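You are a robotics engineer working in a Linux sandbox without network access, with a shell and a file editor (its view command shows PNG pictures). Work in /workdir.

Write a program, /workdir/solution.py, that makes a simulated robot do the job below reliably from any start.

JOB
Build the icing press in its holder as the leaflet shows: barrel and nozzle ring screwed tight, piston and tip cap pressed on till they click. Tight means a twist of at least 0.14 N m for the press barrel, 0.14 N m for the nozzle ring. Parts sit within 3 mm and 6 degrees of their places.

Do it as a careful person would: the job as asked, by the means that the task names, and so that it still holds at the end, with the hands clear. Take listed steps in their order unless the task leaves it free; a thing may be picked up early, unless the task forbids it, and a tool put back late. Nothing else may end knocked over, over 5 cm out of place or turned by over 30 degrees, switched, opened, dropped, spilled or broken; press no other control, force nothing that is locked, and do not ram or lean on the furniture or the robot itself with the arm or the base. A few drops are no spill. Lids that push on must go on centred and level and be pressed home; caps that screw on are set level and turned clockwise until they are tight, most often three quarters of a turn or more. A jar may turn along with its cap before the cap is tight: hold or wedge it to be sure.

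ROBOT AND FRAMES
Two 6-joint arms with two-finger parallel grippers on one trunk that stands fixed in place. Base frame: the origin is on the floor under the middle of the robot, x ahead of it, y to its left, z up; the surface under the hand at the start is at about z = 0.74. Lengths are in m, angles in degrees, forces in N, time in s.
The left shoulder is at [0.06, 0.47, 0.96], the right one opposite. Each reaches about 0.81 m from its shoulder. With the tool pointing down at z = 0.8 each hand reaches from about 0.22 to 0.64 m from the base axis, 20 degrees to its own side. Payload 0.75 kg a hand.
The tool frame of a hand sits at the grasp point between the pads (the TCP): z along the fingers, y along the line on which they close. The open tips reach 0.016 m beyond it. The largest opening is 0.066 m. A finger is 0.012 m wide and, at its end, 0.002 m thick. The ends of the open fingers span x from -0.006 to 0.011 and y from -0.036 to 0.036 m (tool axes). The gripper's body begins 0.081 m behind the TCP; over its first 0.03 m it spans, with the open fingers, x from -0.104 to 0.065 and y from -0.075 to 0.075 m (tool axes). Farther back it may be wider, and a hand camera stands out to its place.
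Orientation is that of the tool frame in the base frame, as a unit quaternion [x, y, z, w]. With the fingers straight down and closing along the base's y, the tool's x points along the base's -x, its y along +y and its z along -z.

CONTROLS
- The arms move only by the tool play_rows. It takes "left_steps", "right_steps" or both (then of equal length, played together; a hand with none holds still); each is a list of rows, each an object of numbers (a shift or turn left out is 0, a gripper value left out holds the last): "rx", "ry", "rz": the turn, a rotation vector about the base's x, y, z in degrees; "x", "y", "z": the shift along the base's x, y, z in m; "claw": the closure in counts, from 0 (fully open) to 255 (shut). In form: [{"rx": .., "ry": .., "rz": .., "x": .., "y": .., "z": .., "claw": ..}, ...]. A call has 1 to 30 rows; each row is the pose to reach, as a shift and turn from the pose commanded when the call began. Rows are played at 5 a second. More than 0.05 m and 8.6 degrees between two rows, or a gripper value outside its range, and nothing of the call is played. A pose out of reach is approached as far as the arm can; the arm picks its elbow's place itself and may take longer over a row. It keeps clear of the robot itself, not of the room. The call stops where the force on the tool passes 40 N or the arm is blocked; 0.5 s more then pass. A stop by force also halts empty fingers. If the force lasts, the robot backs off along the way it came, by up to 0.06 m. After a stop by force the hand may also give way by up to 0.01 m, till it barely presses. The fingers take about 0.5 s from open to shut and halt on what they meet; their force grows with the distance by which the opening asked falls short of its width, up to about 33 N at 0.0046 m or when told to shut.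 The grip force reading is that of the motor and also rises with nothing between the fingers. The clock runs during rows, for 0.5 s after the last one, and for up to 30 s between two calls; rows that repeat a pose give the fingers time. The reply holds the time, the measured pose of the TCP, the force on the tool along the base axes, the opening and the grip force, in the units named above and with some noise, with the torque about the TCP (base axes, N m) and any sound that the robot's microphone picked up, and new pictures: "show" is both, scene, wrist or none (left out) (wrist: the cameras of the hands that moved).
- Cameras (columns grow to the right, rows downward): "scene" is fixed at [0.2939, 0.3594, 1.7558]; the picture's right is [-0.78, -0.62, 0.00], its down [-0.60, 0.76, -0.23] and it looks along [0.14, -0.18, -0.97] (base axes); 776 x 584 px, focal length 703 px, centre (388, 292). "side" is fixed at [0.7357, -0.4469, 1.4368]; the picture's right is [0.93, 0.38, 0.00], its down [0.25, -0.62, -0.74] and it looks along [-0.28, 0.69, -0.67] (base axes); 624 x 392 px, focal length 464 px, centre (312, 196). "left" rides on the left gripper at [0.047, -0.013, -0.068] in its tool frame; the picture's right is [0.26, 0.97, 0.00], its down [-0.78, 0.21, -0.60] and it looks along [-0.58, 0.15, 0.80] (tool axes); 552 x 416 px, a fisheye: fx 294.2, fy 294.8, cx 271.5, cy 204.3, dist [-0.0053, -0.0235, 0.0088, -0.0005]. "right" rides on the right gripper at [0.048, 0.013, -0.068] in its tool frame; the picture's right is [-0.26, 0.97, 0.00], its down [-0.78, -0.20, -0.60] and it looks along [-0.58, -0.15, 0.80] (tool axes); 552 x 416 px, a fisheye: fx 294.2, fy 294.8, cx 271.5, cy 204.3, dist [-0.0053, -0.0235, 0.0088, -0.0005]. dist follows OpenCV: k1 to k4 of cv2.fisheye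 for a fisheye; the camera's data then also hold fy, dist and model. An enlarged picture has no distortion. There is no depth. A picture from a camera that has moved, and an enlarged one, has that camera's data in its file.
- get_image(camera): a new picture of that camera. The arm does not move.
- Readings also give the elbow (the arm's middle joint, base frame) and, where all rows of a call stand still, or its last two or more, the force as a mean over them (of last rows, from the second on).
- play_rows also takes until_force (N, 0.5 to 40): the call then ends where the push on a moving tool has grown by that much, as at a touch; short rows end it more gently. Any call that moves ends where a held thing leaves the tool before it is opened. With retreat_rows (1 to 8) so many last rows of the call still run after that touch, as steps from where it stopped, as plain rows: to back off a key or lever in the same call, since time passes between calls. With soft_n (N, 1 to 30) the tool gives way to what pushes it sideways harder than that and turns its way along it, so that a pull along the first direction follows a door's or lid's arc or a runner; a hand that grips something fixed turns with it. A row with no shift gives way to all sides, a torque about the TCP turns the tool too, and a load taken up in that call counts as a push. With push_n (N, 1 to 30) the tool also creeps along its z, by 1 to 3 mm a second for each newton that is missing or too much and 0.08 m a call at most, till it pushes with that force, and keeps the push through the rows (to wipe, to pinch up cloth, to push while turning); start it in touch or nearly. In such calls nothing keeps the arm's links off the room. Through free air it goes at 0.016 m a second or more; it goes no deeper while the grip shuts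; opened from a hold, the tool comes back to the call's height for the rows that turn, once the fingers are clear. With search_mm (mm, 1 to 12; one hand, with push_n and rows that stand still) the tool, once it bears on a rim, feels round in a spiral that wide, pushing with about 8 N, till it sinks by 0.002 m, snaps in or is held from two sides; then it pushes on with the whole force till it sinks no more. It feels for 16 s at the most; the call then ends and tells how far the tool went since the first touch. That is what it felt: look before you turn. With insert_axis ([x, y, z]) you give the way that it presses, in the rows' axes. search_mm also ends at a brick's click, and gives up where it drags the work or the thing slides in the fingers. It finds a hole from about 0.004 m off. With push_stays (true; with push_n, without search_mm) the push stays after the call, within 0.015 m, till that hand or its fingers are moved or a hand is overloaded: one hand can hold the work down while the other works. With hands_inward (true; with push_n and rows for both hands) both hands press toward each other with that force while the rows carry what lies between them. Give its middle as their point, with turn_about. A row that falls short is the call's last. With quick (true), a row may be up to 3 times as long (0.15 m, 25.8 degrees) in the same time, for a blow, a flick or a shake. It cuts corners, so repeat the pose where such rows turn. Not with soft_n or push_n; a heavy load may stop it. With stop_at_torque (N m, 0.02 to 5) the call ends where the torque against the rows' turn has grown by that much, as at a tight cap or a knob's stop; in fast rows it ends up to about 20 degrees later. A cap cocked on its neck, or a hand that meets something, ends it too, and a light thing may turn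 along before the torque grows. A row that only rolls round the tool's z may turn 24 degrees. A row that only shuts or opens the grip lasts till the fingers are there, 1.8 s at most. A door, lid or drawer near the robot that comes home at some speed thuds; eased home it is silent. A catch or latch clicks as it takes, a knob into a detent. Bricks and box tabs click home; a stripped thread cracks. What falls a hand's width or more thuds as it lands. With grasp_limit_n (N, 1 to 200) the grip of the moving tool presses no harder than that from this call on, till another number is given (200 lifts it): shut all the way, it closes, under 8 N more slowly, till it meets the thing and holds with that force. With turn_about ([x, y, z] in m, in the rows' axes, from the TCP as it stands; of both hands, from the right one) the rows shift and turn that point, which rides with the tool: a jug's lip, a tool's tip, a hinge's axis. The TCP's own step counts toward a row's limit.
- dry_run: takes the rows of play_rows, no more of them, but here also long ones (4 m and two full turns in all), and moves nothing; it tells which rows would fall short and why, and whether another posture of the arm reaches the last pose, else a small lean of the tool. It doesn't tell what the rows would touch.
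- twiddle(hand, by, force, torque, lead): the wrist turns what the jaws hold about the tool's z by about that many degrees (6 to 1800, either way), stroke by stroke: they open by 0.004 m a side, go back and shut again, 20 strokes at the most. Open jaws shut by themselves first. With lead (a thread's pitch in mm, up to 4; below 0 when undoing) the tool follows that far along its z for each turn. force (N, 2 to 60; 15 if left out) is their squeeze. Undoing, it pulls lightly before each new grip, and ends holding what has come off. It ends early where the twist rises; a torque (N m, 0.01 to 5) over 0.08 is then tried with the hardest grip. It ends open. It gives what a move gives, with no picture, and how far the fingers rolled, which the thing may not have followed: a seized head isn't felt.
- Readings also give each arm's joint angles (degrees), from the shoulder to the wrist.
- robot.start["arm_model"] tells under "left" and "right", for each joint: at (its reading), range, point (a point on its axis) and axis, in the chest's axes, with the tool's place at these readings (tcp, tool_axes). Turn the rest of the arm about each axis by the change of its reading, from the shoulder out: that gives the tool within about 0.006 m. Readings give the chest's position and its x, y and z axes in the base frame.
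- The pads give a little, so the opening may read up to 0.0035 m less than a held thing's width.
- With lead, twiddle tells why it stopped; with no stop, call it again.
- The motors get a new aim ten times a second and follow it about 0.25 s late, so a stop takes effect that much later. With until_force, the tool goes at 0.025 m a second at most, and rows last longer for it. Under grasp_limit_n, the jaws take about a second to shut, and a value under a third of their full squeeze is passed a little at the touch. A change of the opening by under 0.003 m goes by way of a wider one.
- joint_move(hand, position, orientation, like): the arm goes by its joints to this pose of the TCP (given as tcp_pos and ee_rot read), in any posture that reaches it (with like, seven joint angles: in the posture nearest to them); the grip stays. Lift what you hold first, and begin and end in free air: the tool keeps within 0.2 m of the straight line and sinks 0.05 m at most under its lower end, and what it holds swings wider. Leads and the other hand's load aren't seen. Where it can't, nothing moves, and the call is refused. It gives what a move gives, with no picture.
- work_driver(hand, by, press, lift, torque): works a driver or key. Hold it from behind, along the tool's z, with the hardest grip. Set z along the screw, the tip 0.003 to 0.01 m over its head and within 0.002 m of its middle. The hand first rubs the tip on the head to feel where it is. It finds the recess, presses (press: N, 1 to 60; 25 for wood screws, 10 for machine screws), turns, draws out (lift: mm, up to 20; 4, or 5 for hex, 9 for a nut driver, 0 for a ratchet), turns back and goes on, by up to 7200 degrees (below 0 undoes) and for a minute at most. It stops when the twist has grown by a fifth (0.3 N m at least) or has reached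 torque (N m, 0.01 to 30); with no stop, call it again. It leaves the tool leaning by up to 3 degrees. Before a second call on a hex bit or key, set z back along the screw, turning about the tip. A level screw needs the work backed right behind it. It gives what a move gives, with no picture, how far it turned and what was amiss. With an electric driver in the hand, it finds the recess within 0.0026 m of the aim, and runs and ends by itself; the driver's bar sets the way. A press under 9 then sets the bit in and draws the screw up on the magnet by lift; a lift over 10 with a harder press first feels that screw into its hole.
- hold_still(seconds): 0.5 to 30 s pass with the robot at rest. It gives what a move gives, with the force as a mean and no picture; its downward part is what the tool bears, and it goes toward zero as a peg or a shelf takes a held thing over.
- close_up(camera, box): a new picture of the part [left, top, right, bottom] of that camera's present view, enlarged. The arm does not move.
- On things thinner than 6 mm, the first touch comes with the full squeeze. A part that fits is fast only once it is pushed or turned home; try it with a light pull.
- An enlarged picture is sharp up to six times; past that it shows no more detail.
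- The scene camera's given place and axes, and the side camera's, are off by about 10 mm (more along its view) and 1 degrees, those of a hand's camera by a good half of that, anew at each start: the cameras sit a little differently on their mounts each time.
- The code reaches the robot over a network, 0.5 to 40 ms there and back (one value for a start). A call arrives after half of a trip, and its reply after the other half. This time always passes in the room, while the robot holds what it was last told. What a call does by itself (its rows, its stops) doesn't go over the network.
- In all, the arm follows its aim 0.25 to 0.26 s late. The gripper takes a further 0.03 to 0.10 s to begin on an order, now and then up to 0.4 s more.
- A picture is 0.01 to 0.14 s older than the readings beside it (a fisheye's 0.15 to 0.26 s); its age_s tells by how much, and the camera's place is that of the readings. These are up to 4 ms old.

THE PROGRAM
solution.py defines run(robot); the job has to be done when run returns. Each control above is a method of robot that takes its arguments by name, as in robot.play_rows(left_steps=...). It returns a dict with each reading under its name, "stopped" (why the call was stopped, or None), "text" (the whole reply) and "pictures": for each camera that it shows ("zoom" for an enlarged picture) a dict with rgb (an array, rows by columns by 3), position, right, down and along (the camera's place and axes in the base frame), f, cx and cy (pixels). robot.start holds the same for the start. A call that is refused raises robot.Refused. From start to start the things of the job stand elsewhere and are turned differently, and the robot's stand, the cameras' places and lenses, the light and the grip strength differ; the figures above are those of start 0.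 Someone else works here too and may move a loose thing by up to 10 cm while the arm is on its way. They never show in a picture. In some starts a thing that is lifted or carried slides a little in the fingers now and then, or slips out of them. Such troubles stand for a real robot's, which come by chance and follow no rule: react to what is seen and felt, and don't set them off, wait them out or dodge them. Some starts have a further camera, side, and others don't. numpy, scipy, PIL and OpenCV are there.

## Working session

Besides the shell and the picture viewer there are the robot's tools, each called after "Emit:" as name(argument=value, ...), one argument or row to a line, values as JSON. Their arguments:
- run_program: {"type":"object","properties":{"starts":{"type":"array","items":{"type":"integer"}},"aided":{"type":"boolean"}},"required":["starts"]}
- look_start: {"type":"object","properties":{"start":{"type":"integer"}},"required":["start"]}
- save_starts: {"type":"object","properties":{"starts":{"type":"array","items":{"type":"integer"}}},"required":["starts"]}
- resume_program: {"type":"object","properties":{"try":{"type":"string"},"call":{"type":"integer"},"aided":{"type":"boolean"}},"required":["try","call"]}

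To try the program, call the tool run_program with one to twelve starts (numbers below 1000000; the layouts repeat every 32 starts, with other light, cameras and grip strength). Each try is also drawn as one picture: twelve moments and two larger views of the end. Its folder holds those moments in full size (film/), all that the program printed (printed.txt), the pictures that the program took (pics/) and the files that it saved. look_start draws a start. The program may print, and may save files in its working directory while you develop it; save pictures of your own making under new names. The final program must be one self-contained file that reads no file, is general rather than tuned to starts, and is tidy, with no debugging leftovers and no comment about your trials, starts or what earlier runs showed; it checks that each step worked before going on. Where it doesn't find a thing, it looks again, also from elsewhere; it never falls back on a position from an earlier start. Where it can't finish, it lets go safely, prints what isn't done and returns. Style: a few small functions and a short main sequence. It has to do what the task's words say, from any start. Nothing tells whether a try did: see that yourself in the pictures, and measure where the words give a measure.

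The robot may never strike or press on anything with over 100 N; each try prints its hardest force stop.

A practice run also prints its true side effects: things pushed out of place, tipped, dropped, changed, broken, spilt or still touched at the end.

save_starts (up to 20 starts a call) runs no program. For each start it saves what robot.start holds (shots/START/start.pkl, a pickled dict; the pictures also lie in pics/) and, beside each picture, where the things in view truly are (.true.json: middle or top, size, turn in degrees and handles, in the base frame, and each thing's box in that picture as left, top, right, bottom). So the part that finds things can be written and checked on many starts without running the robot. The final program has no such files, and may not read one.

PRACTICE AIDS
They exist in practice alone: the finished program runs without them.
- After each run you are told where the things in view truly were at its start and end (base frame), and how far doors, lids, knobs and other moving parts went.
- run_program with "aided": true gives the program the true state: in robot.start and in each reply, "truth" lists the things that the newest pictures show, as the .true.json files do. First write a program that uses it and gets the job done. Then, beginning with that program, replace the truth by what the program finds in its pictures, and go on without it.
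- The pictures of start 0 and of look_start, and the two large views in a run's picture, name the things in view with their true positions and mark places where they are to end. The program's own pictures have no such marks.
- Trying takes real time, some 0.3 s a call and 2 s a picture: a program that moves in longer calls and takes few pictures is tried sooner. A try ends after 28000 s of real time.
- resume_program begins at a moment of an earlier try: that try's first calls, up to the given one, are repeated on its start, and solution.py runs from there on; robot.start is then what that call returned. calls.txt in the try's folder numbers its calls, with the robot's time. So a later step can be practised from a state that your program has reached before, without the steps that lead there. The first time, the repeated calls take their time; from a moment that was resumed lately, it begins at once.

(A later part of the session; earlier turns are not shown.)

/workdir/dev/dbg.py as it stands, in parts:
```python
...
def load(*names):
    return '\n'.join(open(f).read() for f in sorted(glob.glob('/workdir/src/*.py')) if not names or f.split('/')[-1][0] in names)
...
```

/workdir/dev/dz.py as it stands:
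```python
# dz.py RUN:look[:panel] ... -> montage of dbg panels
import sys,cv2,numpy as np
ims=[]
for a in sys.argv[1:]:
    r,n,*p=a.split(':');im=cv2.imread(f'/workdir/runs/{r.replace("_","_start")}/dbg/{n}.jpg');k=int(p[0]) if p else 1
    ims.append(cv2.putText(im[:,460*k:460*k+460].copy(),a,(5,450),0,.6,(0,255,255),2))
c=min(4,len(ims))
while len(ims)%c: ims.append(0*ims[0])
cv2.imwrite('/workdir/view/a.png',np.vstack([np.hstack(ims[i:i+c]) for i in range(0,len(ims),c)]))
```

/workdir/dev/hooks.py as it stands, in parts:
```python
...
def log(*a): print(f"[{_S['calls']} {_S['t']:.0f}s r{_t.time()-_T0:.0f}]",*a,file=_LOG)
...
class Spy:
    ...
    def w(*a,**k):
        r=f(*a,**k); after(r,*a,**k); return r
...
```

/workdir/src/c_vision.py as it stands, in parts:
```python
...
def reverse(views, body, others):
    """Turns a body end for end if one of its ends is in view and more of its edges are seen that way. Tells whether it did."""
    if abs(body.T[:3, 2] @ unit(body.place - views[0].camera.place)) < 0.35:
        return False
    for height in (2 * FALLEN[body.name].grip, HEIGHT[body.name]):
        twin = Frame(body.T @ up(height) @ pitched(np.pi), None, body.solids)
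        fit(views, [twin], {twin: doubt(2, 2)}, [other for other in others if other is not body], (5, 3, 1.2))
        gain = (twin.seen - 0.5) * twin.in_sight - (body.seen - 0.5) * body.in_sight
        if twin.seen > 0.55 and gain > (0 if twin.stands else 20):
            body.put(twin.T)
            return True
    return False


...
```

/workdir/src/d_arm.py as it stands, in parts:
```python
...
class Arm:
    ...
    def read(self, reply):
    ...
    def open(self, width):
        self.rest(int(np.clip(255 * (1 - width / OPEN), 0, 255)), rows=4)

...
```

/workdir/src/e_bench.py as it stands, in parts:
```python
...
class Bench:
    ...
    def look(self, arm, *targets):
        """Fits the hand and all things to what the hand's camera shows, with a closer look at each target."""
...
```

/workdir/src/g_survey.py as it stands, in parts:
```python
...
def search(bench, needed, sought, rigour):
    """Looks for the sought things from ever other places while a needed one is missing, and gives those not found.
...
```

Emit:
run_program(
  starts=[109,117,127,103,96,97,98,101,104,105,106,112],
  aided=true,
)

```text
start 109: the program ran to its end; ended at 1629 s after 1299 calls; force stops 0; side effects: none; picture: runs/036_start109/film.png
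truly, at the start (base frame, m): press holder middle [0.449, 0.062, 0.774], turned 5.0 degrees; plunger middle [0.567, 0.387, 0.789], turned 143.0 degrees; winged press head middle [0.425, -0.085, 0.75], turned -82.0 degrees; piston seal middle [0.597, -0.109, 0.744], turned -48.0 degrees; star nozzle middle [0.327, -0.169, 0.76], turned -98.0 degrees; piston middle [0.591, 0.039, 0.75], turned 172.0 degrees; press barrel middle [0.586, 0.183, 0.793], turned 99.0 degrees; nozzle ring middle [0.417, 0.194, 0.749], turned 56.0 degrees; tip cap middle [0.491, -0.103, 0.75], turned -106.0 degrees
truly, at the end (base frame, m): press holder middle [0.449, 0.062, 0.774], turned 5.0 degrees; plunger middle [0.448, 0.062, 0.813], turned 103.0 degrees; winged press head middle [0.448, 0.063, 0.806], turned -175.0 degrees; piston seal middle [0.449, 0.062, 0.866], turned -123.0 degrees; star nozzle middle [0.448, 0.062, 0.928], turned -163.0 degrees; piston middle [0.448, 0.062, 0.863], turned -169.0 degrees; press barrel middle [0.448, 0.063, 0.859], turned 86.0 degrees; nozzle ring middle [0.448, 0.063, 0.906], turned -112.0 degrees; tip cap middle [0.448, 0.062, 0.943], turned -146.0 degrees; lid middle [0.58, 0.61, 0.828], turned -90.0 degrees; biscuit tin middle [0.58, 0.61, 0.782], turned -90.0 degrees; cake tin middle [0.57, -0.41, 0.777], turned -90.0 degrees
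plunger: fitted
head: fitted
the fingers have not got the piston; trying again
the fingers have not got the piston; trying again
the piston is not where it should be; trying again
piston: fitted
seal: fitted
barrel: fitted
nozzle: fitted
ring: fitted
cap: fitted

start 117: the program ran to its end; ended at 1411 s after 1294 calls; force stops 0; side effects: none; picture: runs/036_start117/film.png
truly, at the start (base frame, m): press holder middle [0.47, 0.1, 0.774], turned -90.0 degrees; plunger middle [0.502, -0.081, 0.789], turned -31.0 degrees; winged press head middle [0.349, -0.09, 0.75], turned -84.0 degrees; piston seal middle [0.472, 0.269, 0.744], turned 157.0 degrees; star nozzle middle [0.565, 0.06, 0.76], turned -8.0 degrees; piston middle [0.466, 0.408, 0.75], turned 176.0 degrees; press barrel middle [0.397, 0.319, 0.793], turned -165.0 degrees; nozzle ring middle [0.321, 0.129, 0.749], turned -54.0 degrees; tip cap middle [0.418, -0.059, 0.75], turned 171.0 degrees; press leaflet middle [0.772, 0.194, 0.873], turned -94.0 degrees; lid middle [0.58, 0.61, 0.828], turned -90.0 degrees
truly, at the end (base frame, m): press holder middle [0.47, 0.1, 0.774], turned -90.0 degrees; plunger middle [0.47, 0.101, 0.813], turned -118.0 degrees; winged press head middle [0.47, 0.102, 0.806], turned -91.0 degrees; piston seal middle [0.471, 0.102, 0.867], turned -59.0 degrees; star nozzle middle [0.47, 0.102, 0.928], turned -66.0 degrees; piston middle [0.47, 0.102, 0.864], turned -10.0 degrees; press barrel middle [0.47, 0.102, 0.859], turned 54.0 degrees; nozzle ring middle [0.47, 0.102, 0.906], turned 114.0 degrees; tip cap middle [0.47, 0.102, 0.943], turned 170.0 degrees; lid middle [0.58, 0.61, 0.828], turned -90.0 degrees; biscuit tin middle [0.58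, 0.61, 0.782], turned -90.0 degrees; cake tin middle [0.57, -0.41, 0.777], turned -90.0 degrees
plunger: fitted
head: fitted
piston: fitted
seal: fitted
barrel: fitted
the nozzle is not where it should be; trying again
nozzle: fitted
ring: fitted
cap: fitted

start 127: the program ran to its end; ended at 1643 s after 1436 calls; force stops 0; side effects: none; picture: runs/036_start127/film.png
truly, at the start (base frame, m): press holder middle [0.503, 0.081, 0.774], turned -89.0 degrees; plunger middle [0.468, 0.219, 0.789], turned 29.0 degrees; winged press head middle [0.335, 0.108, 0.75], turned -133.0 degrees; piston seal middle [0.602, 0.103, 0.744], turned 162.0 degrees; star nozzle middle [0.378, 0.005, 0.76], turned -123.0 degrees; piston middle [0.574, 0.249, 0.75], turned 18.0 degrees; press barrel middle [0.311, -0.072, 0.793], turned 118.0 degrees; nozzle ring middle [0.333, 0.325, 0.749], turned 152.0 degrees; tip cap middle [0.59, -0.155, 0.75], turned 127.0 degrees
truly, at the end (base frame, m): press holder middle [0.501, 0.081, 0.774], turned -91.0 degrees; plunger middle [0.501, 0.082, 0.813], turned 92.0 degrees; winged press head middle [0.502, 0.082, 0.806], turned 89.0 degrees; piston seal middle [0.502, 0.082, 0.866], turned -171.0 degrees; star nozzle middle [0.502, 0.082, 0.928], turned 125.0 degrees; piston middle [0.501, 0.082, 0.863], turned 32.0 degrees; press barrel middle [0.502, 0.082, 0.859], turned 89.0 degrees; nozzle ring middle [0.502, 0.082, 0.906], turned -128.0 degrees; tip cap middle [0.502, 0.082, 0.943], turned -58.0 degrees; lid middle [0.58, 0.56, 0.828], turned -90.0 degrees; biscuit tin middle [0.58, 0.56, 0.782], turned -90.0 degrees; cake tin middle [0.57, -0.46, 0.777], turned -90.0 degrees
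plunger: fitted
head: fitted
piston: fitted
seal: fitted
barrel: fitted
nozzle: fitted
ring: fitted
cap: fitted

start 103: the program ran to its end; ended at 1407 s after 1209 calls; force stops 0; side effects: none; picture: runs/036_start103/film.png
truly, at the start (base frame, m): press holder middle [0.453, 0.131, 0.774], turned 64.0 degrees; plunger middle [0.365, -0.01, 0.789], turned -122.0 degrees; winged press head middle [0.415, -0.24, 0.75], turned 172.0 degrees; piston seal middle [0.447, -0.103, 0.744], turned 88.0 degrees; star nozzle middle [0.313, 0.102, 0.76], turned -160.0 degrees; piston middle [0.545, 0.271, 0.75], turned -2.0 degrees; press barrel middle [0.312, 0.213, 0.793], turned 23.0 degrees; nozzle ring middle [0.597, 0.071, 0.749], turned -169.0 degrees; tip cap middle [0.611, -0.219, 0.75], turned 27.0 degrees
truly, at the end (base frame, m): press holder middle [0.453, 0.131, 0.774], turned 63.0 degrees; plunger middle [0.453, 0.131, 0.813], turned -93.0 degrees; winged press head middle [0.453, 0.131, 0.806], turned 63.0 degrees; piston seal middle [0.453, 0.131, 0.866], turned 19.0 degrees; star nozzle middle [0.454, 0.131, 0.928], turned 69.0 degrees; piston middle [0.453, 0.131, 0.863], turned -26.0 degrees; press barrel middle [0.453, 0.131, 0.859], turned 10.0 degrees; nozzle ring middle [0.453, 0.131, 0.906], turned -109.0 degrees; tip cap middle [0.454, 0.131, 0.943], turned -88.0 degrees; lid middle [0.58, 0.56, 0.828], turned -90.0 degrees; biscuit tin middle [0.58, 0.56, 0.782], turned -90.0 degrees; cake tin middle [0.57, -0.46, 0.777], turned -90.0 degrees
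plunger: fitted
head: fitted
piston: fitted
seal: fitted
the fingers have not got the barrel; trying again
barrel: fitted
nozzle: fitted
ring: fitted
cap: fitted

start 96: the program ran to its end; ended at 1070 s after 974 calls; force stops 0; side effects: none; picture: runs/036_start96/film.png
truly, at the start (base frame, m): press holder middle [0.291, 0.214, 0.774], turned 74.0 degrees; plunger middle [0.439, 0.113, 0.789], turned 136.0 degrees; winged press head middle [0.571, 0.264, 0.75], turned 176.0 degrees; piston seal middle [0.448, 0.231, 0.744], turned -143.0 degrees; star nozzle middle [0.615, 0.056, 0.76], turned 154.0 degrees; piston middle [0.451, 0.306, 0.75], turned -63.0 degrees; press barrel middle [0.605, 0.133, 0.793], turned -177.0 degrees; nozzle ring middle [0.431, 0.416, 0.749], turned -131.0 degrees; tip cap middle [0.438, -0.138, 0.75], turned 109.0 degrees; cake tin middle [0.57, -0.31, 0.777], turned -90.0 degrees
truly, at the end (base frame, m): press holder middle [0.291, 0.214, 0.774], turned 74.0 degrees; plunger middle [0.291, 0.214, 0.813], turned 139.0 degrees; winged press head middle [0.291, 0.213, 0.806], turned 73.0 degrees; piston seal middle [0.291, 0.214, 0.866], turned 171.0 degrees; star nozzle middle [0.292, 0.213, 0.928], turned -150.0 degrees; piston middle [0.291, 0.214, 0.863], turned -106.0 degrees; press barrel middle [0.291, 0.213, 0.859], turned -102.0 degrees; nozzle ring middle [0.291, 0.213, 0.906], turned 130.0 degrees; tip cap middle [0.292, 0.213, 0.943], turned -156.0 degrees; lid middle [0.58, 0.71, 0.828], turned -90.0 degrees; biscuit tin middle [0.58, 0.71, 0.782], turned -90.0 degrees; cake tin middle [0.57, -0.31, 0.777], turned -90.0 degrees
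plunger: fitted
head: fitted
piston: fitted
seal: fitted
barrel: fitted
nozzle: fitted
ring: fitted
cap: fitted

start 97: the program ran to its end; ended at 1596 s after 1347 calls; force stops 0; side effects: none; picture: runs/036_start97/film.png
truly, at the start (base frame, m): press holder middle [0.472, 0.044, 0.774], turned -89.0 degrees; plunger middle [0.41, 0.4, 0.789], turned 75.0 degrees; winged press head middle [0.236, -0.083, 0.75], turned -146.0 degrees; piston seal middle [0.635, -0.087, 0.744], turned -118.0 degrees; star nozzle middle [0.351, -0.029, 0.76], turned 146.0 degrees; piston middle [0.426, 0.236, 0.75], turned -162.0 degrees; press barrel middle [0.329, 0.137, 0.793], turned 16.0 degrees; nozzle ring middle [0.481, 0.326, 0.749], turned 4.0 degrees; tip cap middle [0.601, 0.156, 0.75], turned 133.0 degrees
truly, at the end (base frame, m): press holder middle [0.473, 0.043, 0.774], turned -89.0 degrees; plunger middle [0.473, 0.044, 0.813], turned -110.0 degrees; winged press head middle [0.473, 0.044, 0.806], turned 91.0 degrees; piston seal middle [0.473, 0.044, 0.866], turned -139.0 degrees; star nozzle middle [0.473, 0.044, 0.928], turned 80.0 degrees; piston middle [0.473, 0.044, 0.863], turned 30.0 degrees; press barrel middle [0.473, 0.044, 0.859], turned -86.0 degrees; nozzle ring middle [0.473, 0.044, 0.906], turned 160.0 degrees; tip cap middle [0.473, 0.044, 0.943], turned 155.0 degrees; lid middle [0.58, 0.61, 0.828], turned -90.0 degrees; cake tin middle [0.57, -0.41, 0.777], turned -90.0 degrees; biscuit tin middle [0.58, 0.61, 0.782], turned -90.0 degrees
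plunger: fitted
head: fitted
the fingers have not got the piston; trying again
the fingers have not got the piston; trying again
piston: fitted
seal: fitted
barrel: fitted
nozzle: fitted
ring: fitted
cap: fitted

start 98: the program ran to its end; ended at 1717 s after 1524 calls; force stops 0; side effects: none; picture: runs/036_start98/film.png
truly, at the start (base frame, m): press holder middle [0.412, 0.01, 0.774], turned 116.0 degrees; plunger middle [0.638, 0.211, 0.789], turned 44.0 degrees; winged press head middle [0.254, -0.066, 0.75], turned 119.0 degrees; piston seal middle [0.58, -0.06, 0.744], turned -2.0 degrees; star nozzle middle [0.499, -0.127, 0.76], turned 131.0 degrees; piston middle [0.446, 0.287, 0.75], turned -92.0 degrees; press barrel middle [0.557, 0.108, 0.793], turned -66.0 degrees; nozzle ring middle [0.359, 0.226, 0.749], turned 102.0 degrees; tip cap middle [0.582, -0.312, 0.75], turned -64.0 degrees
truly, at the end (base frame, m): press holder middle [0.412, 0.009, 0.774], turned 115.0 degrees; plunger middle [0.413, 0.007, 0.813], turned -32.0 degrees; winged press head middle [0.413, 0.007, 0.806], turned -65.0 degrees; piston seal middle [0.413, 0.007, 0.867], turned -61.0 degrees; star nozzle middle [0.413, 0.007, 0.928], turned 85.0 degrees; piston middle [0.413, 0.007, 0.864], turned 4.0 degrees; press barrel middle [0.413, 0.007, 0.859], turned -61.0 degrees; nozzle ring middle [0.413, 0.007, 0.906], turned -40.0 degrees; tip cap middle [0.413, 0.007, 0.943], turned 49.0 degrees; lid middle [0.58, 0.51, 0.828], turned -90.0 degrees; cake tin middle [0.57, -0.51, 0.777], turned -90.0 degrees; biscuit tin middle [0.58, 0.51, 0.782], turned -90.0 degrees
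plunger: fitted
head: fitted
piston: fitted
seal: fitted
barrel: fitted
nozzle: fitted
ring: fitted
cap: fitted

start 101: the program ran to its end; ended at 1322 s after 1169 calls; force stops 0; side effects: none; picture: runs/036_start101/film.png
truly, at the start (base frame, m): press holder middle [0.523, 0.215, 0.774], turned 140.0 degrees; plunger middle [0.368, 0.361, 0.789], turned -146.0 degrees; winged press head middle [0.45, -0.04, 0.75], turned -174.0 degrees; piston seal middle [0.557, 0.073, 0.744], turned 38.0 degrees; star nozzle middle [0.584, -0.077, 0.76], turned 129.0 degrees; piston middle [0.581, 0.351, 0.75], turned 167.0 degrees; press barrel middle [0.287, 0.193, 0.793], turned -58.0 degrees; nozzle ring middle [0.384, 0.514, 0.749], turned 41.0 degrees; tip cap middle [0.382, -0.138, 0.75], turned 164.0 degrees
truly, at the end (base frame, m): press holder middle [0.523, 0.215, 0.774], turned 139.0 degrees; plunger middle [0.524, 0.214, 0.813], turned -134.0 degrees; winged press head middle [0.524, 0.214, 0.806], turned 139.0 degrees; piston seal middle [0.524, 0.214, 0.866], turned -4.0 degrees; star nozzle middle [0.524, 0.213, 0.928], turned -82.0 degrees; piston middle [0.524, 0.214, 0.863], turned -179.0 degrees; press barrel middle [0.524, 0.214, 0.859], turned 77.0 degrees; nozzle ring middle [0.524, 0.214, 0.906], turned 110.0 degrees; tip cap middle [0.524, 0.213, 0.943], turned 150.0 degrees; lid middle [0.58, 0.71, 0.828], turned -90.0 degrees; biscuit tin middle [0.58, 0.71, 0.782], turned -90.0 degrees; cake tin middle [0.57, -0.31, 0.777], turned -90.0 degrees
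plunger: fitted
head: fitted
the piston lies the other way round; trying again
the piston lies the other way round; trying again
piston: fitted
seal: fitted
barrel: fitted
the left arm stopped: stopped in row 9 (left hand): the held thing left the tool; the commanded pose is now the measured one; trying again
nozzle: fitted
ring: fitted
cap: fitted

start 104: the program ran to its end; ended at 1782 s after 1435 calls; force stops 0; side effects: none; picture: runs/036_start104/film.png
truly, at the start (base frame, m): press holder middle [0.542, 0.071, 0.774], turned 13.0 degrees; plunger middle [0.455, 0.379, 0.789], turned -37.0 degrees; winged press head middle [0.536, -0.164, 0.75], turned -93.0 degrees; piston seal middle [0.712, -0.181, 0.744], turned -113.0 degrees; star nozzle middle [0.384, 0.02, 0.76], turned -177.0 degrees; piston middle [0.353, 0.228, 0.75], turned -25.0 degrees; press barrel middle [0.538, 0.216, 0.793], turned 99.0 degrees; nozzle ring middle [0.478, 0.306, 0.749], turned -108.0 degrees; tip cap middle [0.537, -0.032, 0.75], turned 157.0 degrees
truly, at the end (base frame, m): press holder middle [0.541, 0.071, 0.774], turned 12.0 degrees; plunger middle [0.543, 0.071, 0.813], turned 58.0 degrees; winged press head middle [0.543, 0.071, 0.806], turned -168.0 degrees; piston seal middle [0.543, 0.071, 0.867], turned -120.0 degrees; star nozzle middle [0.543, 0.071, 0.928], turned 96.0 degrees; piston middle [0.543, 0.071, 0.864], turned 153.0 degrees; press barrel middle [0.543, 0.071, 0.859], turned 160.0 degrees; nozzle ring middle [0.543, 0.071, 0.906], turned -35.0 degrees; tip cap middle [0.543, 0.071, 0.943], turned 142.0 degrees; lid middle [0.63, 0.61, 0.828], turned -90.0 degrees; biscuit tin middle [0.63, 0.61, 0.782],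 turned -90.0 degrees; cake tin middle [0.62, -0.41, 0.777], turned -90.0 degrees
plunger: fitted
head: fitted
piston: fitted
seal: fitted
barrel: fitted
nozzle: fitted
ring: fitted
the cap is not where it should be; trying again
cap: fitted

start 105: the program ran to its end; ended at 1636 s after 1387 calls; force stops 0; side effects: none; picture: runs/036_start105/film.png
truly, at the start (base frame, m): press holder middle [0.524, 0.04, 0.774], turned 163.0 degrees; plunger middle [0.522, 0.296, 0.789], turned 120.0 degrees; winged press head middle [0.373, -0.123, 0.75], turned 104.0 degrees; piston seal middle [0.407, 0.167, 0.744], turned 33.0 degrees; star nozzle middle [0.583, -0.087, 0.76], turned -17.0 degrees; piston middle [0.533, 0.212, 0.75], turned 157.0 degrees; press barrel middle [0.462, 0.394, 0.793], turned -122.0 degrees; nozzle ring middle [0.312, 0.166, 0.749], turned 159.0 degrees; tip cap middle [0.464, -0.271, 0.75], turned 105.0 degrees; cake tin middle [0.57, -0.41, 0.777], turned -90.0 degrees
truly, at the end (base frame, m): press holder middle [0.524, 0.04, 0.774], turned 163.0 degrees; plunger middle [0.524, 0.04, 0.813], turned -3.0 degrees; winged press head middle [0.524, 0.041, 0.806], turned 163.0 degrees; piston seal middle [0.524, 0.041, 0.866], turned -61.0 degrees; star nozzle middle [0.524, 0.041, 0.928], turned -53.0 degrees; piston middle [0.524, 0.04, 0.863], turned -154.0 degrees; press barrel middle [0.524, 0.041, 0.859], turned 54.0 degrees; nozzle ring middle [0.524, 0.041, 0.906], turned -97.0 degrees; tip cap middle [0.524, 0.041, 0.943], turned -146.0 degrees; lid middle [0.58, 0.61, 0.828], turned -90.0 degrees; cake tin middle [0.57, -0.41, 0.777], turned -90.0 degrees; biscuit tin middle [0.58, 0.61,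 0.782], turned -90.0 degrees
plunger: fitted
head: fitted
piston: fitted
seal: fitted
the barrel is not where it should be; trying again
barrel: fitted
nozzle: fitted
ring: fitted
cap: fitted

start 106: the program ran to its end; ended at 1672 s after 1384 calls; force stops 0; side effects: none; picture: runs/036_start106/film.png
truly, at the start (base frame, m): press holder middle [0.472, 0.001, 0.774], turned -92.0 degrees; plunger middle [0.329, -0.047, 0.789], turned 118.0 degrees; winged press head middle [0.303, 0.035, 0.75], turned 12.0 degrees; piston seal middle [0.515, -0.299, 0.744], turned 78.0 degrees; star nozzle middle [0.599, -0.039, 0.76], turned 162.0 degrees; piston middle [0.363, 0.194, 0.75], turned 96.0 degrees; press barrel middle [0.383, -0.14, 0.793], turned 101.0 degrees; nozzle ring middle [0.583, 0.108, 0.749], turned -11.0 degrees; tip cap middle [0.498, 0.135, 0.75], turned -9.0 degrees
truly, at the end (base frame, m): press holder middle [0.472, 0.002, 0.774], turned -92.0 degrees; plunger middle [0.472, 0.001, 0.813], turned -165.0 degrees; winged press head middle [0.472, 0.001, 0.806], turned 87.0 degrees; piston seal middle [0.472, 0.001, 0.866], turned 160.0 degrees; star nozzle middle [0.471, 0.002, 0.928], turned 177.0 degrees; piston middle [0.472, 0.001, 0.863], turned -142.0 degrees; press barrel middle [0.472, 0.001, 0.859], turned 5.0 degrees; nozzle ring middle [0.472, 0.001, 0.906], turned -1.0 degrees; tip cap middle [0.471, 0.002, 0.943], turned 47.0 degrees; lid middle [0.58, 0.51, 0.828], turned -90.0 degrees; biscuit tin middle [0.58, 0.51, 0.782], turned -90.0 degrees; cake tin middle [0.57, -0.51, 0.777], turned -90.0 degrees
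plunger: fitted
head: fitted
piston: fitted
seal: fitted
barrel: fitted
nozzle: fitted
ring: fitted
cap: fitted

start 112: the program ran to its end; ended at 2050 s after 1633 calls; force stops 0; side effects: none; picture: runs/036_start112/film.png
truly, at the start (base frame, m): press holder middle [0.559, 0.004, 0.774], turned -98.0 degrees; plunger middle [0.522, 0.16, 0.789], turned -171.0 degrees; winged press head middle [0.483, -0.3, 0.75], turned -53.0 degrees; piston seal middle [0.584, -0.249, 0.744], turned 164.0 degrees; star nozzle middle [0.402, 0.072, 0.76], turned -113.0 degrees; piston middle [0.474, 0.286, 0.75], turned 77.0 degrees; press barrel middle [0.313, 0.067, 0.793], turned 165.0 degrees; nozzle ring middle [0.401, -0.102, 0.749], turned 25.0 degrees; tip cap middle [0.483, -0.166, 0.75], turned -33.0 degrees
truly, at the end (base frame, m): press holder middle [0.56, 0.004, 0.774], turned -98.0 degrees; plunger middle [0.56, 0.003, 0.813], turned 101.0 degrees; winged press head middle [0.56, 0.003, 0.806], turned 82.0 degrees; piston seal middle [0.56, 0.004, 0.866], turned 81.0 degrees; star nozzle middle [0.56, 0.003, 0.928], turned -10.0 degrees; piston middle [0.56, 0.003, 0.863], turned -63.0 degrees; press barrel middle [0.56, 0.003, 0.859], turned -101.0 degrees; nozzle ring middle [0.56, 0.003, 0.906], turned 61.0 degrees; tip cap middle [0.56, 0.003, 0.943], turned 55.0 degrees; lid middle [0.58, 0.51, 0.828], turned -90.0 degrees; cake tin middle [0.57, -0.51, 0.777], turned -90.0 degrees; biscuit tin middle [0.58, 0.51, 0.782], turned -90.0 degrees
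plunger: fitted
head: fitted
piston: fitted
seal: fitted
barrel: fitted
nozzle: fitted
ring: fitted
cap: fitted
```

```bash
cd /workdir; for s in 109 97 101 103 117 104 105; do echo "== $s"; grep -vE 'confirm|calib' runs/036_start$s/log.txt | grep -B2 -E 'SETBACK' | sed 's/inhand/ih/; s/ [0-9]*s r[0-9]*\]/]/; s/TRUE/T/g; s/\.0\b//g; s/look/L/' | cut -c1-130 | grep -v '^--'; done
```

```text
== 109
[309] L26 l w42.6 piston 0.74/332 [-170.9 93.1 0 0 0] T [-171 93] z0 tilt0 
[314] L27 l w42.6 piston 0.74/332 [-171.2 93.3 -0 -0 0] T [-171 93] z0 tilt0 
[322] SETBACK the fingers have not got the piston
[346] L28 l w42.9 piston 0.75/334 [-170.7 92.5 0 -0 0] T [-171 93] z0 tilt0 bar0.2
[351] L29 l w42.9 piston 0.76/332 [-170.7 92.5 0 -0 0] T [-171 93] z0 tilt0 
[361] SETBACK the fingers have not got the piston
[437] L35 l w42.9 piston 0.40/334 [0.2 -0.3 113 0.3 -0.2] T [0 0] z113 tilt0 pis0.4
[440] L36 l w42.9 piston 0.41/334 [0.1 -0.5 113 0.1 -0.1] T [0 0] z113 tilt0 pis0.4
[440] SETBACK the piston is not where it should be
== 97
[254] L22 l w43.7 piston 0.70/320 [-47.9 193.1 -0 -0 0] T [-46 193] z0 tilt0 
[260] L23 l w43.7 piston 0.72/322 [-47.8 192.9 0 -0 0] T [-46 193] z0 tilt0 bar0.5
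[270] SETBACK the fingers have not got the piston
[293] L24 l w43.7 piston 0.70/328 [-47.8 191.8 -0 -0 0] T [-46 192] z0 tilt0 
[298] L25 l w43.7 piston 0.72/328 [-47.6 191.9 -0 -0 0] T [-46 192] z0 tilt0 
[314] SETBACK the fingers have not got the piston
== 101
[228] L21 l w43 piston 0.54/334 [59 138.1 0 -0 -0] T [58 136] z0 tilt0 
[231] L22 l w43 piston 0.52/332 [59.1 138.8 0 -0 -0] T [58 136] z0 tilt0 
[231] SETBACK the piston lies the other way round
[254] L23 l w55 piston 0.35/128 [60.7 136.3 20.1 0.1 0.6] t179 T [58 136] z0 tilt0 pis0.4
[257] L24 l w55 piston 0.35/128 [60.7 136.3 20.1 0.2 0.5] t179 T [58 136] z0 tilt0 pis0.4
[257] SETBACK the piston lies the other way round
[742] L59 l w28.1 nozzle 0.86/282 [-158.8 -219.3 28.2 1.2 -1.2] ih [9.1 -0.1 20.8 -13.4 0.5] T [-155 -221] z28 tilt0 
[743] REPLY {'stopped': 'stopped in row 9 (left hand): the held thing left the tool; the commanded pose is now the measured one', 
[743] SETBACK the left arm stopped: stopped in row 9 (left hand): the held thing left the tool; the commanded pose is now the meas
== 103
[398] L34 l w63.7 barrel 0.74/568 [-141.8 80.6 -0 0 0] T [-141 82] z0 tilt0 plu0.3 noz0.5
[403] L35 l w63.7 barrel 0.79/584 [-142.1 80.8 -0 0 0] T [-141 82] z0 tilt0 plu0.4
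[414] SETBACK the fingers have not got the barrel
== 117
[745] L59 l w27.2 nozzle 0.41/302 [-0.3 -2.2 169.4 1 0.4] ih [-2 -0.4 22.8 28.8 -0.2] T [-5 -2] z166 tilt20 bar0.4 noz0.4
[748] L60 l w27.2 nozzle 0.44/304 [-0.3 -2.3 168.9 1.9 1.1] ih [-2.2 -0.4 23.2 29.5 -0.9] T [-5 -2] z166 tilt20 bar0.3 noz0.4
[748] SETBACK the nozzle is not where it should be
== 104
[1313] L80 r w42.3 cap 0.13/172 [-7.3 -95.7 0 -0 0] T [-89 -117] z0 tilt0 cap0.1
[1316] L81 r w42.3 cap 0.19/64 [-3.6 -47.1 0 0 -0] T [-89 -117] z0 tilt0 cap0.2
[1316] SETBACK the cap is not where it should be
== 105
[375] L35 l w64.4 barrel 0.04/527 [-55.5 354.4 0 0 0] T [-70 295] z0 tilt0 bar0
[378] L36 l w64.4 barrel 0.09/462 [-62.7 332.4 0 0 0] T [-70 295] z0 tilt0 bar0.1
[378] SETBACK the barrel is not where it should be
```

```bash
cd /workdir; for x in 109:322 109:361 97:270 97:314 103:414; do s=${x%:*}; c=${x#*:}; echo "== $x"; awk -v c=$c '$1>=c-1 && $1<=c+2' runs/036_start$s/plays.txt | cut -d' ' -f1,15-17,21,23-25 | tr '\n' '|'; echo; done; grep -h -A1 -E 'look.* w[0-9.]+ (piston|barrel) .*inhand' runs/036_start{109,97,103}/log.txt | grep -oE 'w[0-9.]+ (piston|barrel)' | uniq | tr '\n' ' '; python dev/dz.py 036_109:35 036_101:22 036_101:23 036_117:57 036_117:58 036_117:59; W=200 ./lg 036_start117 715 14 | grep -v confirm
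```

```text
== 109:322
321 -1.4 2.1 0.6 42.6 290.359 153.347 764.417|322 0.5 -0.7 -0.1 36.5 290.672 152.649 764.231|323 -0.4 0.8 -0.9 36.5 290.672 152.649 764.231|324 0.5 -0.2 0.2 52.5 290.879 152.15 764.14|
== 109:361
360 -0.9 2.1 1.0 42.9 291.292 153.375 764.633|361 0.3 -1.2 -0.6 36.5 291.509 152.28 764.15|362 0.0 0.4 -0.3 36.5 291.509 152.28 764.25|363 -0.2 1.9 0.8 52.5 291.504 152.478 764.344|
== 97:270
269 2.1 -1.0 -0.7 43.7 421.685 250.153 764.558|270 1.7 -0.9 -0.5 36.7 421.872 249.839 764.55|271 0.9 -1.8 -0.2 36.7 421.872 249.839 764.55|272 1.6 -1.3 -1.2 52.7 422.347 249.311 764.236|
== 97:314
313 3.7 -2.1 -1.1 43.7 421.536 250.229 764.865|314 1.0 -0.7 0.1 36.7 421.115 250.035 764.546|315 1.7 -0.6 0.4 36.7 421.19 249.832 764.528|316 0.3 -0.1 -1.0 52.7 421.094 249.839 764.63|
== 103:414
413 0.3 -0.7 0.4 63.7 301.649 215.432 828.404|414 0.4 -1.0 -1.2 34.3 302.159 215.486 828.327|415 0.1 0.9 -0.4 4.6 302.633 215.059 828.316|416 -0.6 -0.1 0.1 20.5 302.267 215.496 828.428|
w26.7 piston w48.4 barrel w48.1 barrel w64.1 barrel w26.8 piston w48.5 barrel w48.6 barrel w48.5 barrel w64.5 barrel w26.9 piston w47.4 barrel w63.3 barrel [741] lowered None [0.2 -1.2 1.4] [-1.4 3.7 7.5]
[745] L59 l w27.2 nozzle 0.41/302 [-0.3 -2.2 169.4 1 0.4] ih [-2 -0.4 22.8 28.8 -0.2] T [-5 -2] z166 tilt20 bar0.4 noz0.4
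[748] L60 l w27.2 nozzle 0.44/304 [-0.3 -2.3 168.9 1.9 1.1] ih [-2.2 -0.4 23.2 29.5 -0.9] T [-5 -2] z166 tilt20 bar0.3 noz0.4
[748] SETBACK the nozzle is not where it should be
[754] L61 l w27.2 nozzle 0.45/304 [-213.9 81.4 27.5 0.6 -2.7] ih [0.6 -0.2 21.1 27.1 -2] T [-208 79] z21 tilt21 noz0.4
[762] lowered None [-1.8 1.2 1.4] [-2.9 3 11.2]
[775] L62 l w43.2 nozzle 0.86/328 [-213.9 82.6 -0 0 0] T [-213 84] z0 tilt0 
[787] calib left [-0.2 0.2 0.2 1.2 -3.3 -2.9] [-0 0.1] [-19.4 -23.6 4.3 -0.5 0.3 0.7] [-0.2 0.1 -0.1]
[787] calib right [0 1.4 -1.6 3.4 -2.3 3.8] [-0.1 -0.1] [-17.1 -39.7 5.4 0 0.2 -0.1] [0.1 -0.1 0.2]
[787] PLAN nozzle left tilt -24 [-49.2 48.6 88.3 -10.1 68.8 -11.5] None
```

View /workdir/view/a.png

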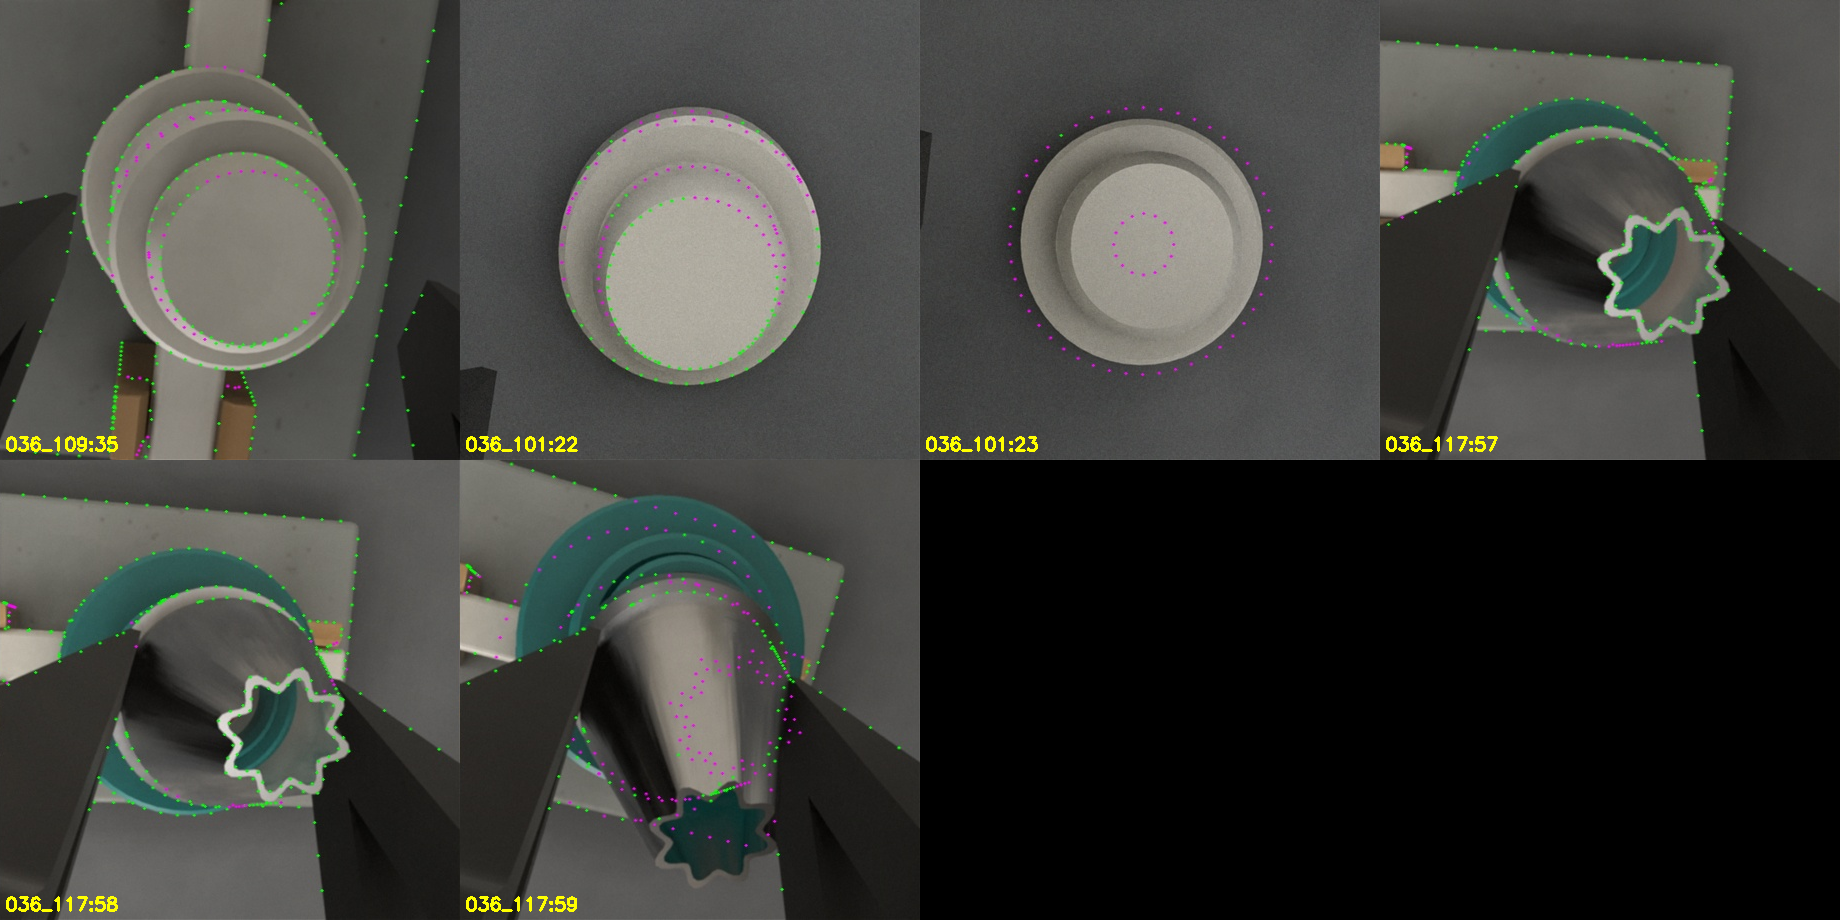

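```bash
cd /workdir; cat > dev/st.py <<'E'
import glob,re,sys,collections,numpy as np
S=collections.defaultdict(list)
for d in sorted(glob.glob(f'/workdir/runs/{sys.argv[1]}*')):
    last=None;o=[]
    for l in open(d+'/log.txt'):
        m=re.search(r'look(\d+) . w\S+ (\w+) (\S+)/(\d+) \[(.*?)\]( t\d+)?( inhand \[.*?\])? TRUE \[(.*?)\] z(\S+) tilt(\d+)',l)
        if m:
            e=np.array(m[5].split(),float);t=np.array(m[8].split(),float);last=(m[2],e,t)
            if np.hypot(*(e[:2]-t))<8 and abs(e[2]-float(m[9]))<4 and not m[6]: S[m[2],'hand' if m[7] else 'table' if abs(e[2])<1 else 'seat'].append((float(m[3]),d.split('start')[1]+':'+m[1]))
        m=re.search(r'CHECKPOINT (\w+)$',l)
        if m and last: o.append((m[1][:3],np.hypot(*last[1][:2]),np.hypot(*last[2])))
    if o and max(x[2] for x in o)>1.5: print(d[-12:],*[f'{a} {b:.1f}/{c:.1f}' for a,b,c in o])
for k,v in sorted(S.items()):
    v.sort()
    if v[0][0]<.56: print(k,len(v),v[len(v)//2][0],*[f'{a}({b})' for a,b in v[:5]])
E
python dev/st.py '03[46]'
```

```text
/034_start29 plu 0.5/0.0 hea 0.6/1.4 pis 0.2/1.0 sea 0.4/1.0 bar 1.4/1.4 noz 1.0/1.4 rin 2.0/1.4 cap 1.9/2.2
/034_start31 plu 0.4/1.0 hea 1.1/1.0 pis 0.8/0.0 sea 1.0/1.0 bar 0.7/1.0 noz 1.3/1.4 rin 0.7/2.0 cap 1.6/1.0
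/034_start88 plu 0.6/1.0 hea 0.6/0.0 pis 0.7/1.4 sea 0.1/0.0 bar 1.6/1.4 noz 1.0/1.0 rin 1.2/1.0 cap 1.6/2.2
036_start101 plu 0.4/0.0 hea 0.4/0.0 pis 0.9/1.0 sea 1.0/1.0 bar 0.4/1.0 noz 0.4/1.0 rin 0.8/1.0 cap 1.8/2.2
036_start104 plu 0.4/1.0 hea 0.5/1.0 pis 0.1/1.0 sea 0.3/1.0 bar 0.5/0.0 noz 0.8/1.4 rin 1.7/2.2 cap 2.8/2.0
036_start105 plu 0.5/1.0 hea 0.1/0.0 pis 0.5/1.0 sea 0.3/0.0 bar 1.5/1.4 noz 1.0/2.0 rin 0.5/1.0 cap 1.4/1.0
036_start109 plu 0.4/0.0 hea 0.4/0.0 pis 0.5/0.0 sea 0.6/0.0 bar 1.6/2.0 noz 0.5/1.4 rin 0.4/0.0 cap 0.6/1.0
036_start117 plu 0.6/1.0 hea 1.3/1.0 pis 0.9/1.0 sea 0.7/0.0 bar 0.7/1.0 noz 0.4/1.0 rin 2.4/2.0 cap 2.3/2.0
/036_start97 plu 0.9/1.4 hea 0.4/0.0 pis 0.4/0.0 sea 1.2/1.0 bar 0.3/0.0 noz 0.9/2.2 rin 1.1/2.0 cap 0.8/1.0
/036_start98 plu 1.3/1.0 hea 0.7/0.0 pis 0.5/0.0 sea 0.4/0.0 bar 0.8/1.0 noz 1.1/0.0 rin 0.8/1.0 cap 2.4/2.2
('barrel', 'seat') 200 0.83 0.49(103:43) 0.53(86:41) 0.53(94:43) 0.56(94:44) 0.64(94:42)
('barrel', 'table') 51 0.84 0.32(105:37) 0.55(93:34) 0.63(89:36) 0.7(29:36) 0.7(31:36)
('cap', 'table') 53 0.93 0.52(104:83) 0.57(94:70) 0.64(127:90) 0.69(31:89) 0.71(49:67)
('holder', 'table') 168 0.74 0.0(89:3) 0.18(117:4) 0.2(117:5) 0.21(97:1) 0.33(89:2)
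('nozzle', 'hand') 105 0.87 0.41(117:59) 0.44(117:60) 0.75(117:65) 0.75(93:53) 0.77(117:11)
('nozzle', 'table') 57 0.77 0.51(86:56) 0.54(86:54) 0.56(86:55) 0.57(103:50) 0.57(117:12)
('piston', 'seat') 29 0.64 0.22(85:26) 0.24(94:26) 0.4(109:35) 0.4(96:26) 0.41(109:36)
('piston', 'table') 63 0.73 0.52(101:22) 0.52(101:25) 0.53(127:21) 0.54(101:21) 0.56(89:21)
('seal', 'table') 47 0.89 0.35(97:32) 0.36(97:33) 0.59(31:29) 0.66(109:37) 0.69(105:27)
```

```bash
cd /workdir; cat > dev/yw.py <<'E'
import glob,re,sys,pickle,numpy as np
for d in sorted(glob.glob(f'/workdir/runs/{sys.argv[1]}*')):
    L=open(d+'/log.txt').read();ck={m[2]:pickle.load(open(f'{d}/ck/{m[1]}.pkl','rb')) for m in re.finditer(r'\[(\d+) .*CHECKPOINT (barrel|ring|cap|centred)\n',L)}
    if 'cap' not in ck: continue
    e='centred' if 'centred' in ck else 'cap'
    rel=lambda c,a,b:ck[c]['truth'][a]['yaw']-ck[c]['truth'][b]['yaw'];w=lambda x:int((x+180)%360-180)
    T=re.findall(r'stroke True (\S+)',L)
    print(d[-3:],w(rel(e,'barrel','head')-rel('barrel','barrel','head')),w(rel(e,'ring','barrel')-rel('ring','ring','barrel')),'torque',*T,'head',*[f"{np.hypot(*ck[c]['fr']['head'][0][:2,3])*1e3:.1f}" for c in ck],end=' | ')
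E
python dev/yw.py '03[46]'; sed -i 's/(twin.seen - 0.5) \* twin.in_sight - (body.seen - 0.5) \* body.in_sight/(twin.seen - 0.4) * twin.in_sight - (body.seen - 0.4) * body.in_sight/' src/c_vision.py; echo; python dev/t3.py '03[36]'
```

```text
t29 0 0 torque 0.68 0.59 head 1.4 1.7 1.4 | t31 0 0 torque 0.89 0.72 head 0.7 0.4 1.2 | t49 0 0 torque 0.88 0.67 head 0.1 0.5 0.5 | t86 0 0 torque 0.58 0.52 head 0.7 0.0 0.4 | t88 0 1 torque 0.86 0.57 head 1.5 1.1 1.6 | t89 0 0 torque 0.47 0.63 head 1.3 1.6 1.6 | t91 0 -1 torque 0.96 0.53 head 0.5 1.1 1.4 | t93 1 0 torque 0.76 0.52 head 1.3 0.4 0.4 | t94 0 0 torque 0.78 0.43 head 0.4 0.4 0.3 | 101 -1 0 torque 1.12 0.55 head 0.4 0.4 1.0 | 103 0 0 torque 0.90 0.49 head 1.1 0.4 0.3 | 104 0 0 torque 0.44 0.58 head 0.5 1.6 2.1 | 105 0 0 torque 0.89 0.89 head 1.5 0.4 0.3 | 106 0 0 torque 0.80 0.66 head 0.4 0.5 0.5 | 109 0 0 torque 0.65 0.65 head 1.6 0.2 0.8 | 112 0 0 torque 0.79 0.56 head 0.7 1.1 1.1 | 117 0 0 torque 0.86 0.79 head 0.7 2.6 2.1 | 127 0 0 torque 0.84 0.95 head 1.2 0.4 0.7 | t96 0 0 torque 0.83 0.56 head 0.7 0.5 0.3 | t97 -1 0 torque 0.77 0.42 head 0.4 1.4 1.5 | t98 0 0 torque 0.37 0.44 head 0.8 0.8 1.9 | 
('cap', 0) 49 seen right 0.94 wrong 0.55 FALSE FLIP [] NOT MENDED [('036_04:83', 0.36)]
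('cap', 90) 4 seen right 0.76 wrong 0.87 FALSE FLIP [] NOT MENDED [('033_54:34', 0.77), ('033_54:35', 0.83), ('033_54:36', 0.92), ('033_54:37', 0.92)]
('cap', 180) 9 seen right 0.91 wrong 0.91 FALSE FLIP [] NOT MENDED []
('head', 0) 46 seen right 0.88 wrong 0.40 FALSE FLIP [] NOT MENDED []
('head', 180) 11 seen right 0.95 wrong 0.32 FALSE FLIP [] NOT MENDED []
('piston', 0) 58 seen right 0.74 wrong 0.37 FALSE FLIP [('036_01:21', np.float64(0.49)), ('036_01:22', np.float64(0.44)), ('036_01:26', np.float64(0.52))] NOT MENDED [('036_27:21', 0.44)]
('ring', 0) 41 seen right 0.87 wrong 0.40 FALSE FLIP [] NOT MENDED []
('ring', 13) 14 seen right 0.43 wrong 0.41 FALSE FLIP [] NOT MENDED []
```

```bash
cd /workdir; python dev/dz.py 036_97:33 036_104:83 034_85:26 034_86:56; grep -hE 'look(3[1-5]) ' runs/036_start97/log.txt | cut -c1-150;  grep -hE 'look(8[2-5]) ' runs/036_start104/log.txt | cut -c1-150; grep -hE 'look(2[5-7]) ' runs/034_start85/log.txt | cut -c1-220
```

```text
[390 522s r815] look31 l w42.8 piston 0.67/336 [0.2 -0.4 113.0 -0.1 -0.1] TRUE [0.0 0.0] z113 tilt0 
[400 565s r865] look32 r w57.0 seal 0.35/288 [162.6 -132.4 0.0 0.0 0.0] TRUE [163.0 -130.0] z0 tilt0 sea0.3
[403 567s r871] look33 r w57.0 seal 0.36/288 [162.5 -132.8 -0.0 0.0 0.0] TRUE [163.0 -130.0] z0 tilt0 sea0.4
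[413 583s r890] look34 r w57.0 seal 0.86/266 [160.6 -132.0 0.0 -0.0 0.0] TRUE [163.0 -130.0] z0 tilt0 
[438 602s r911] look35 r w39.2 seal 0.91/276 [156.7 -130.6 28.8 -0.1 1.3] inhand [-0.3 -0.2 17.1 32.3 1.2] TRUE [160.0 -129.0] z28 tilt1 
[1336 1682s r2515] look82 l w42.0 cap 0.92/172 [-89.5 -118.2 -0.0 -0.0 0.0] TRUE [-89.0 -117.0] z0 tilt0 
[1344 1692s r2526] look83 l w42.0 cap 0.52/172 [-89.5 -117.3 -0.0 -0.0 0.0] TRUE [-89.0 -117.0] z0 tilt0 
[1347 1694s r2530] look84 l w42.0 cap 0.89/170 [-89.9 -116.8 0.0 -0.0 0.0] TRUE [-89.0 -117.0] z0 tilt0 
[1374 1714s r2552] look85 l w24.8 cap 0.85/162 [-88.7 -119.1 28.2 -0.8 -0.0] inhand [8.5 0.1 21.1 -31.2 -0.2] TRUE [-90.0 -119.0] z29 tilt0 
[295 384s r623] look25 l w26.7 piston 0.70/370 [-0.3 0.4 125.8 -0.0 0.3] inhand [-0.2 0.0 28.8 11.8 0.1] TRUE [-1.0 1.0] z125 tilt1 | plunger 0.00/0 [-0.1 -0.5 24.0 0.0 -0.0] TRUE [0.0 -1.0] z24 tilt0 hol0.7 bar0.2
[325 408s r652] look26 l w42.6 piston 0.22/326 [0.4 -0.7 113.0 0.4 -0.0] TRUE [0.0 -1.0] z113 tilt0 pis0.2
[328 410s r661] look27 l w42.6 piston 0.60/328 [0.2 -0.6 113.0 0.4 0.1] TRUE [0.0 -1.0] z113 tilt0 
```

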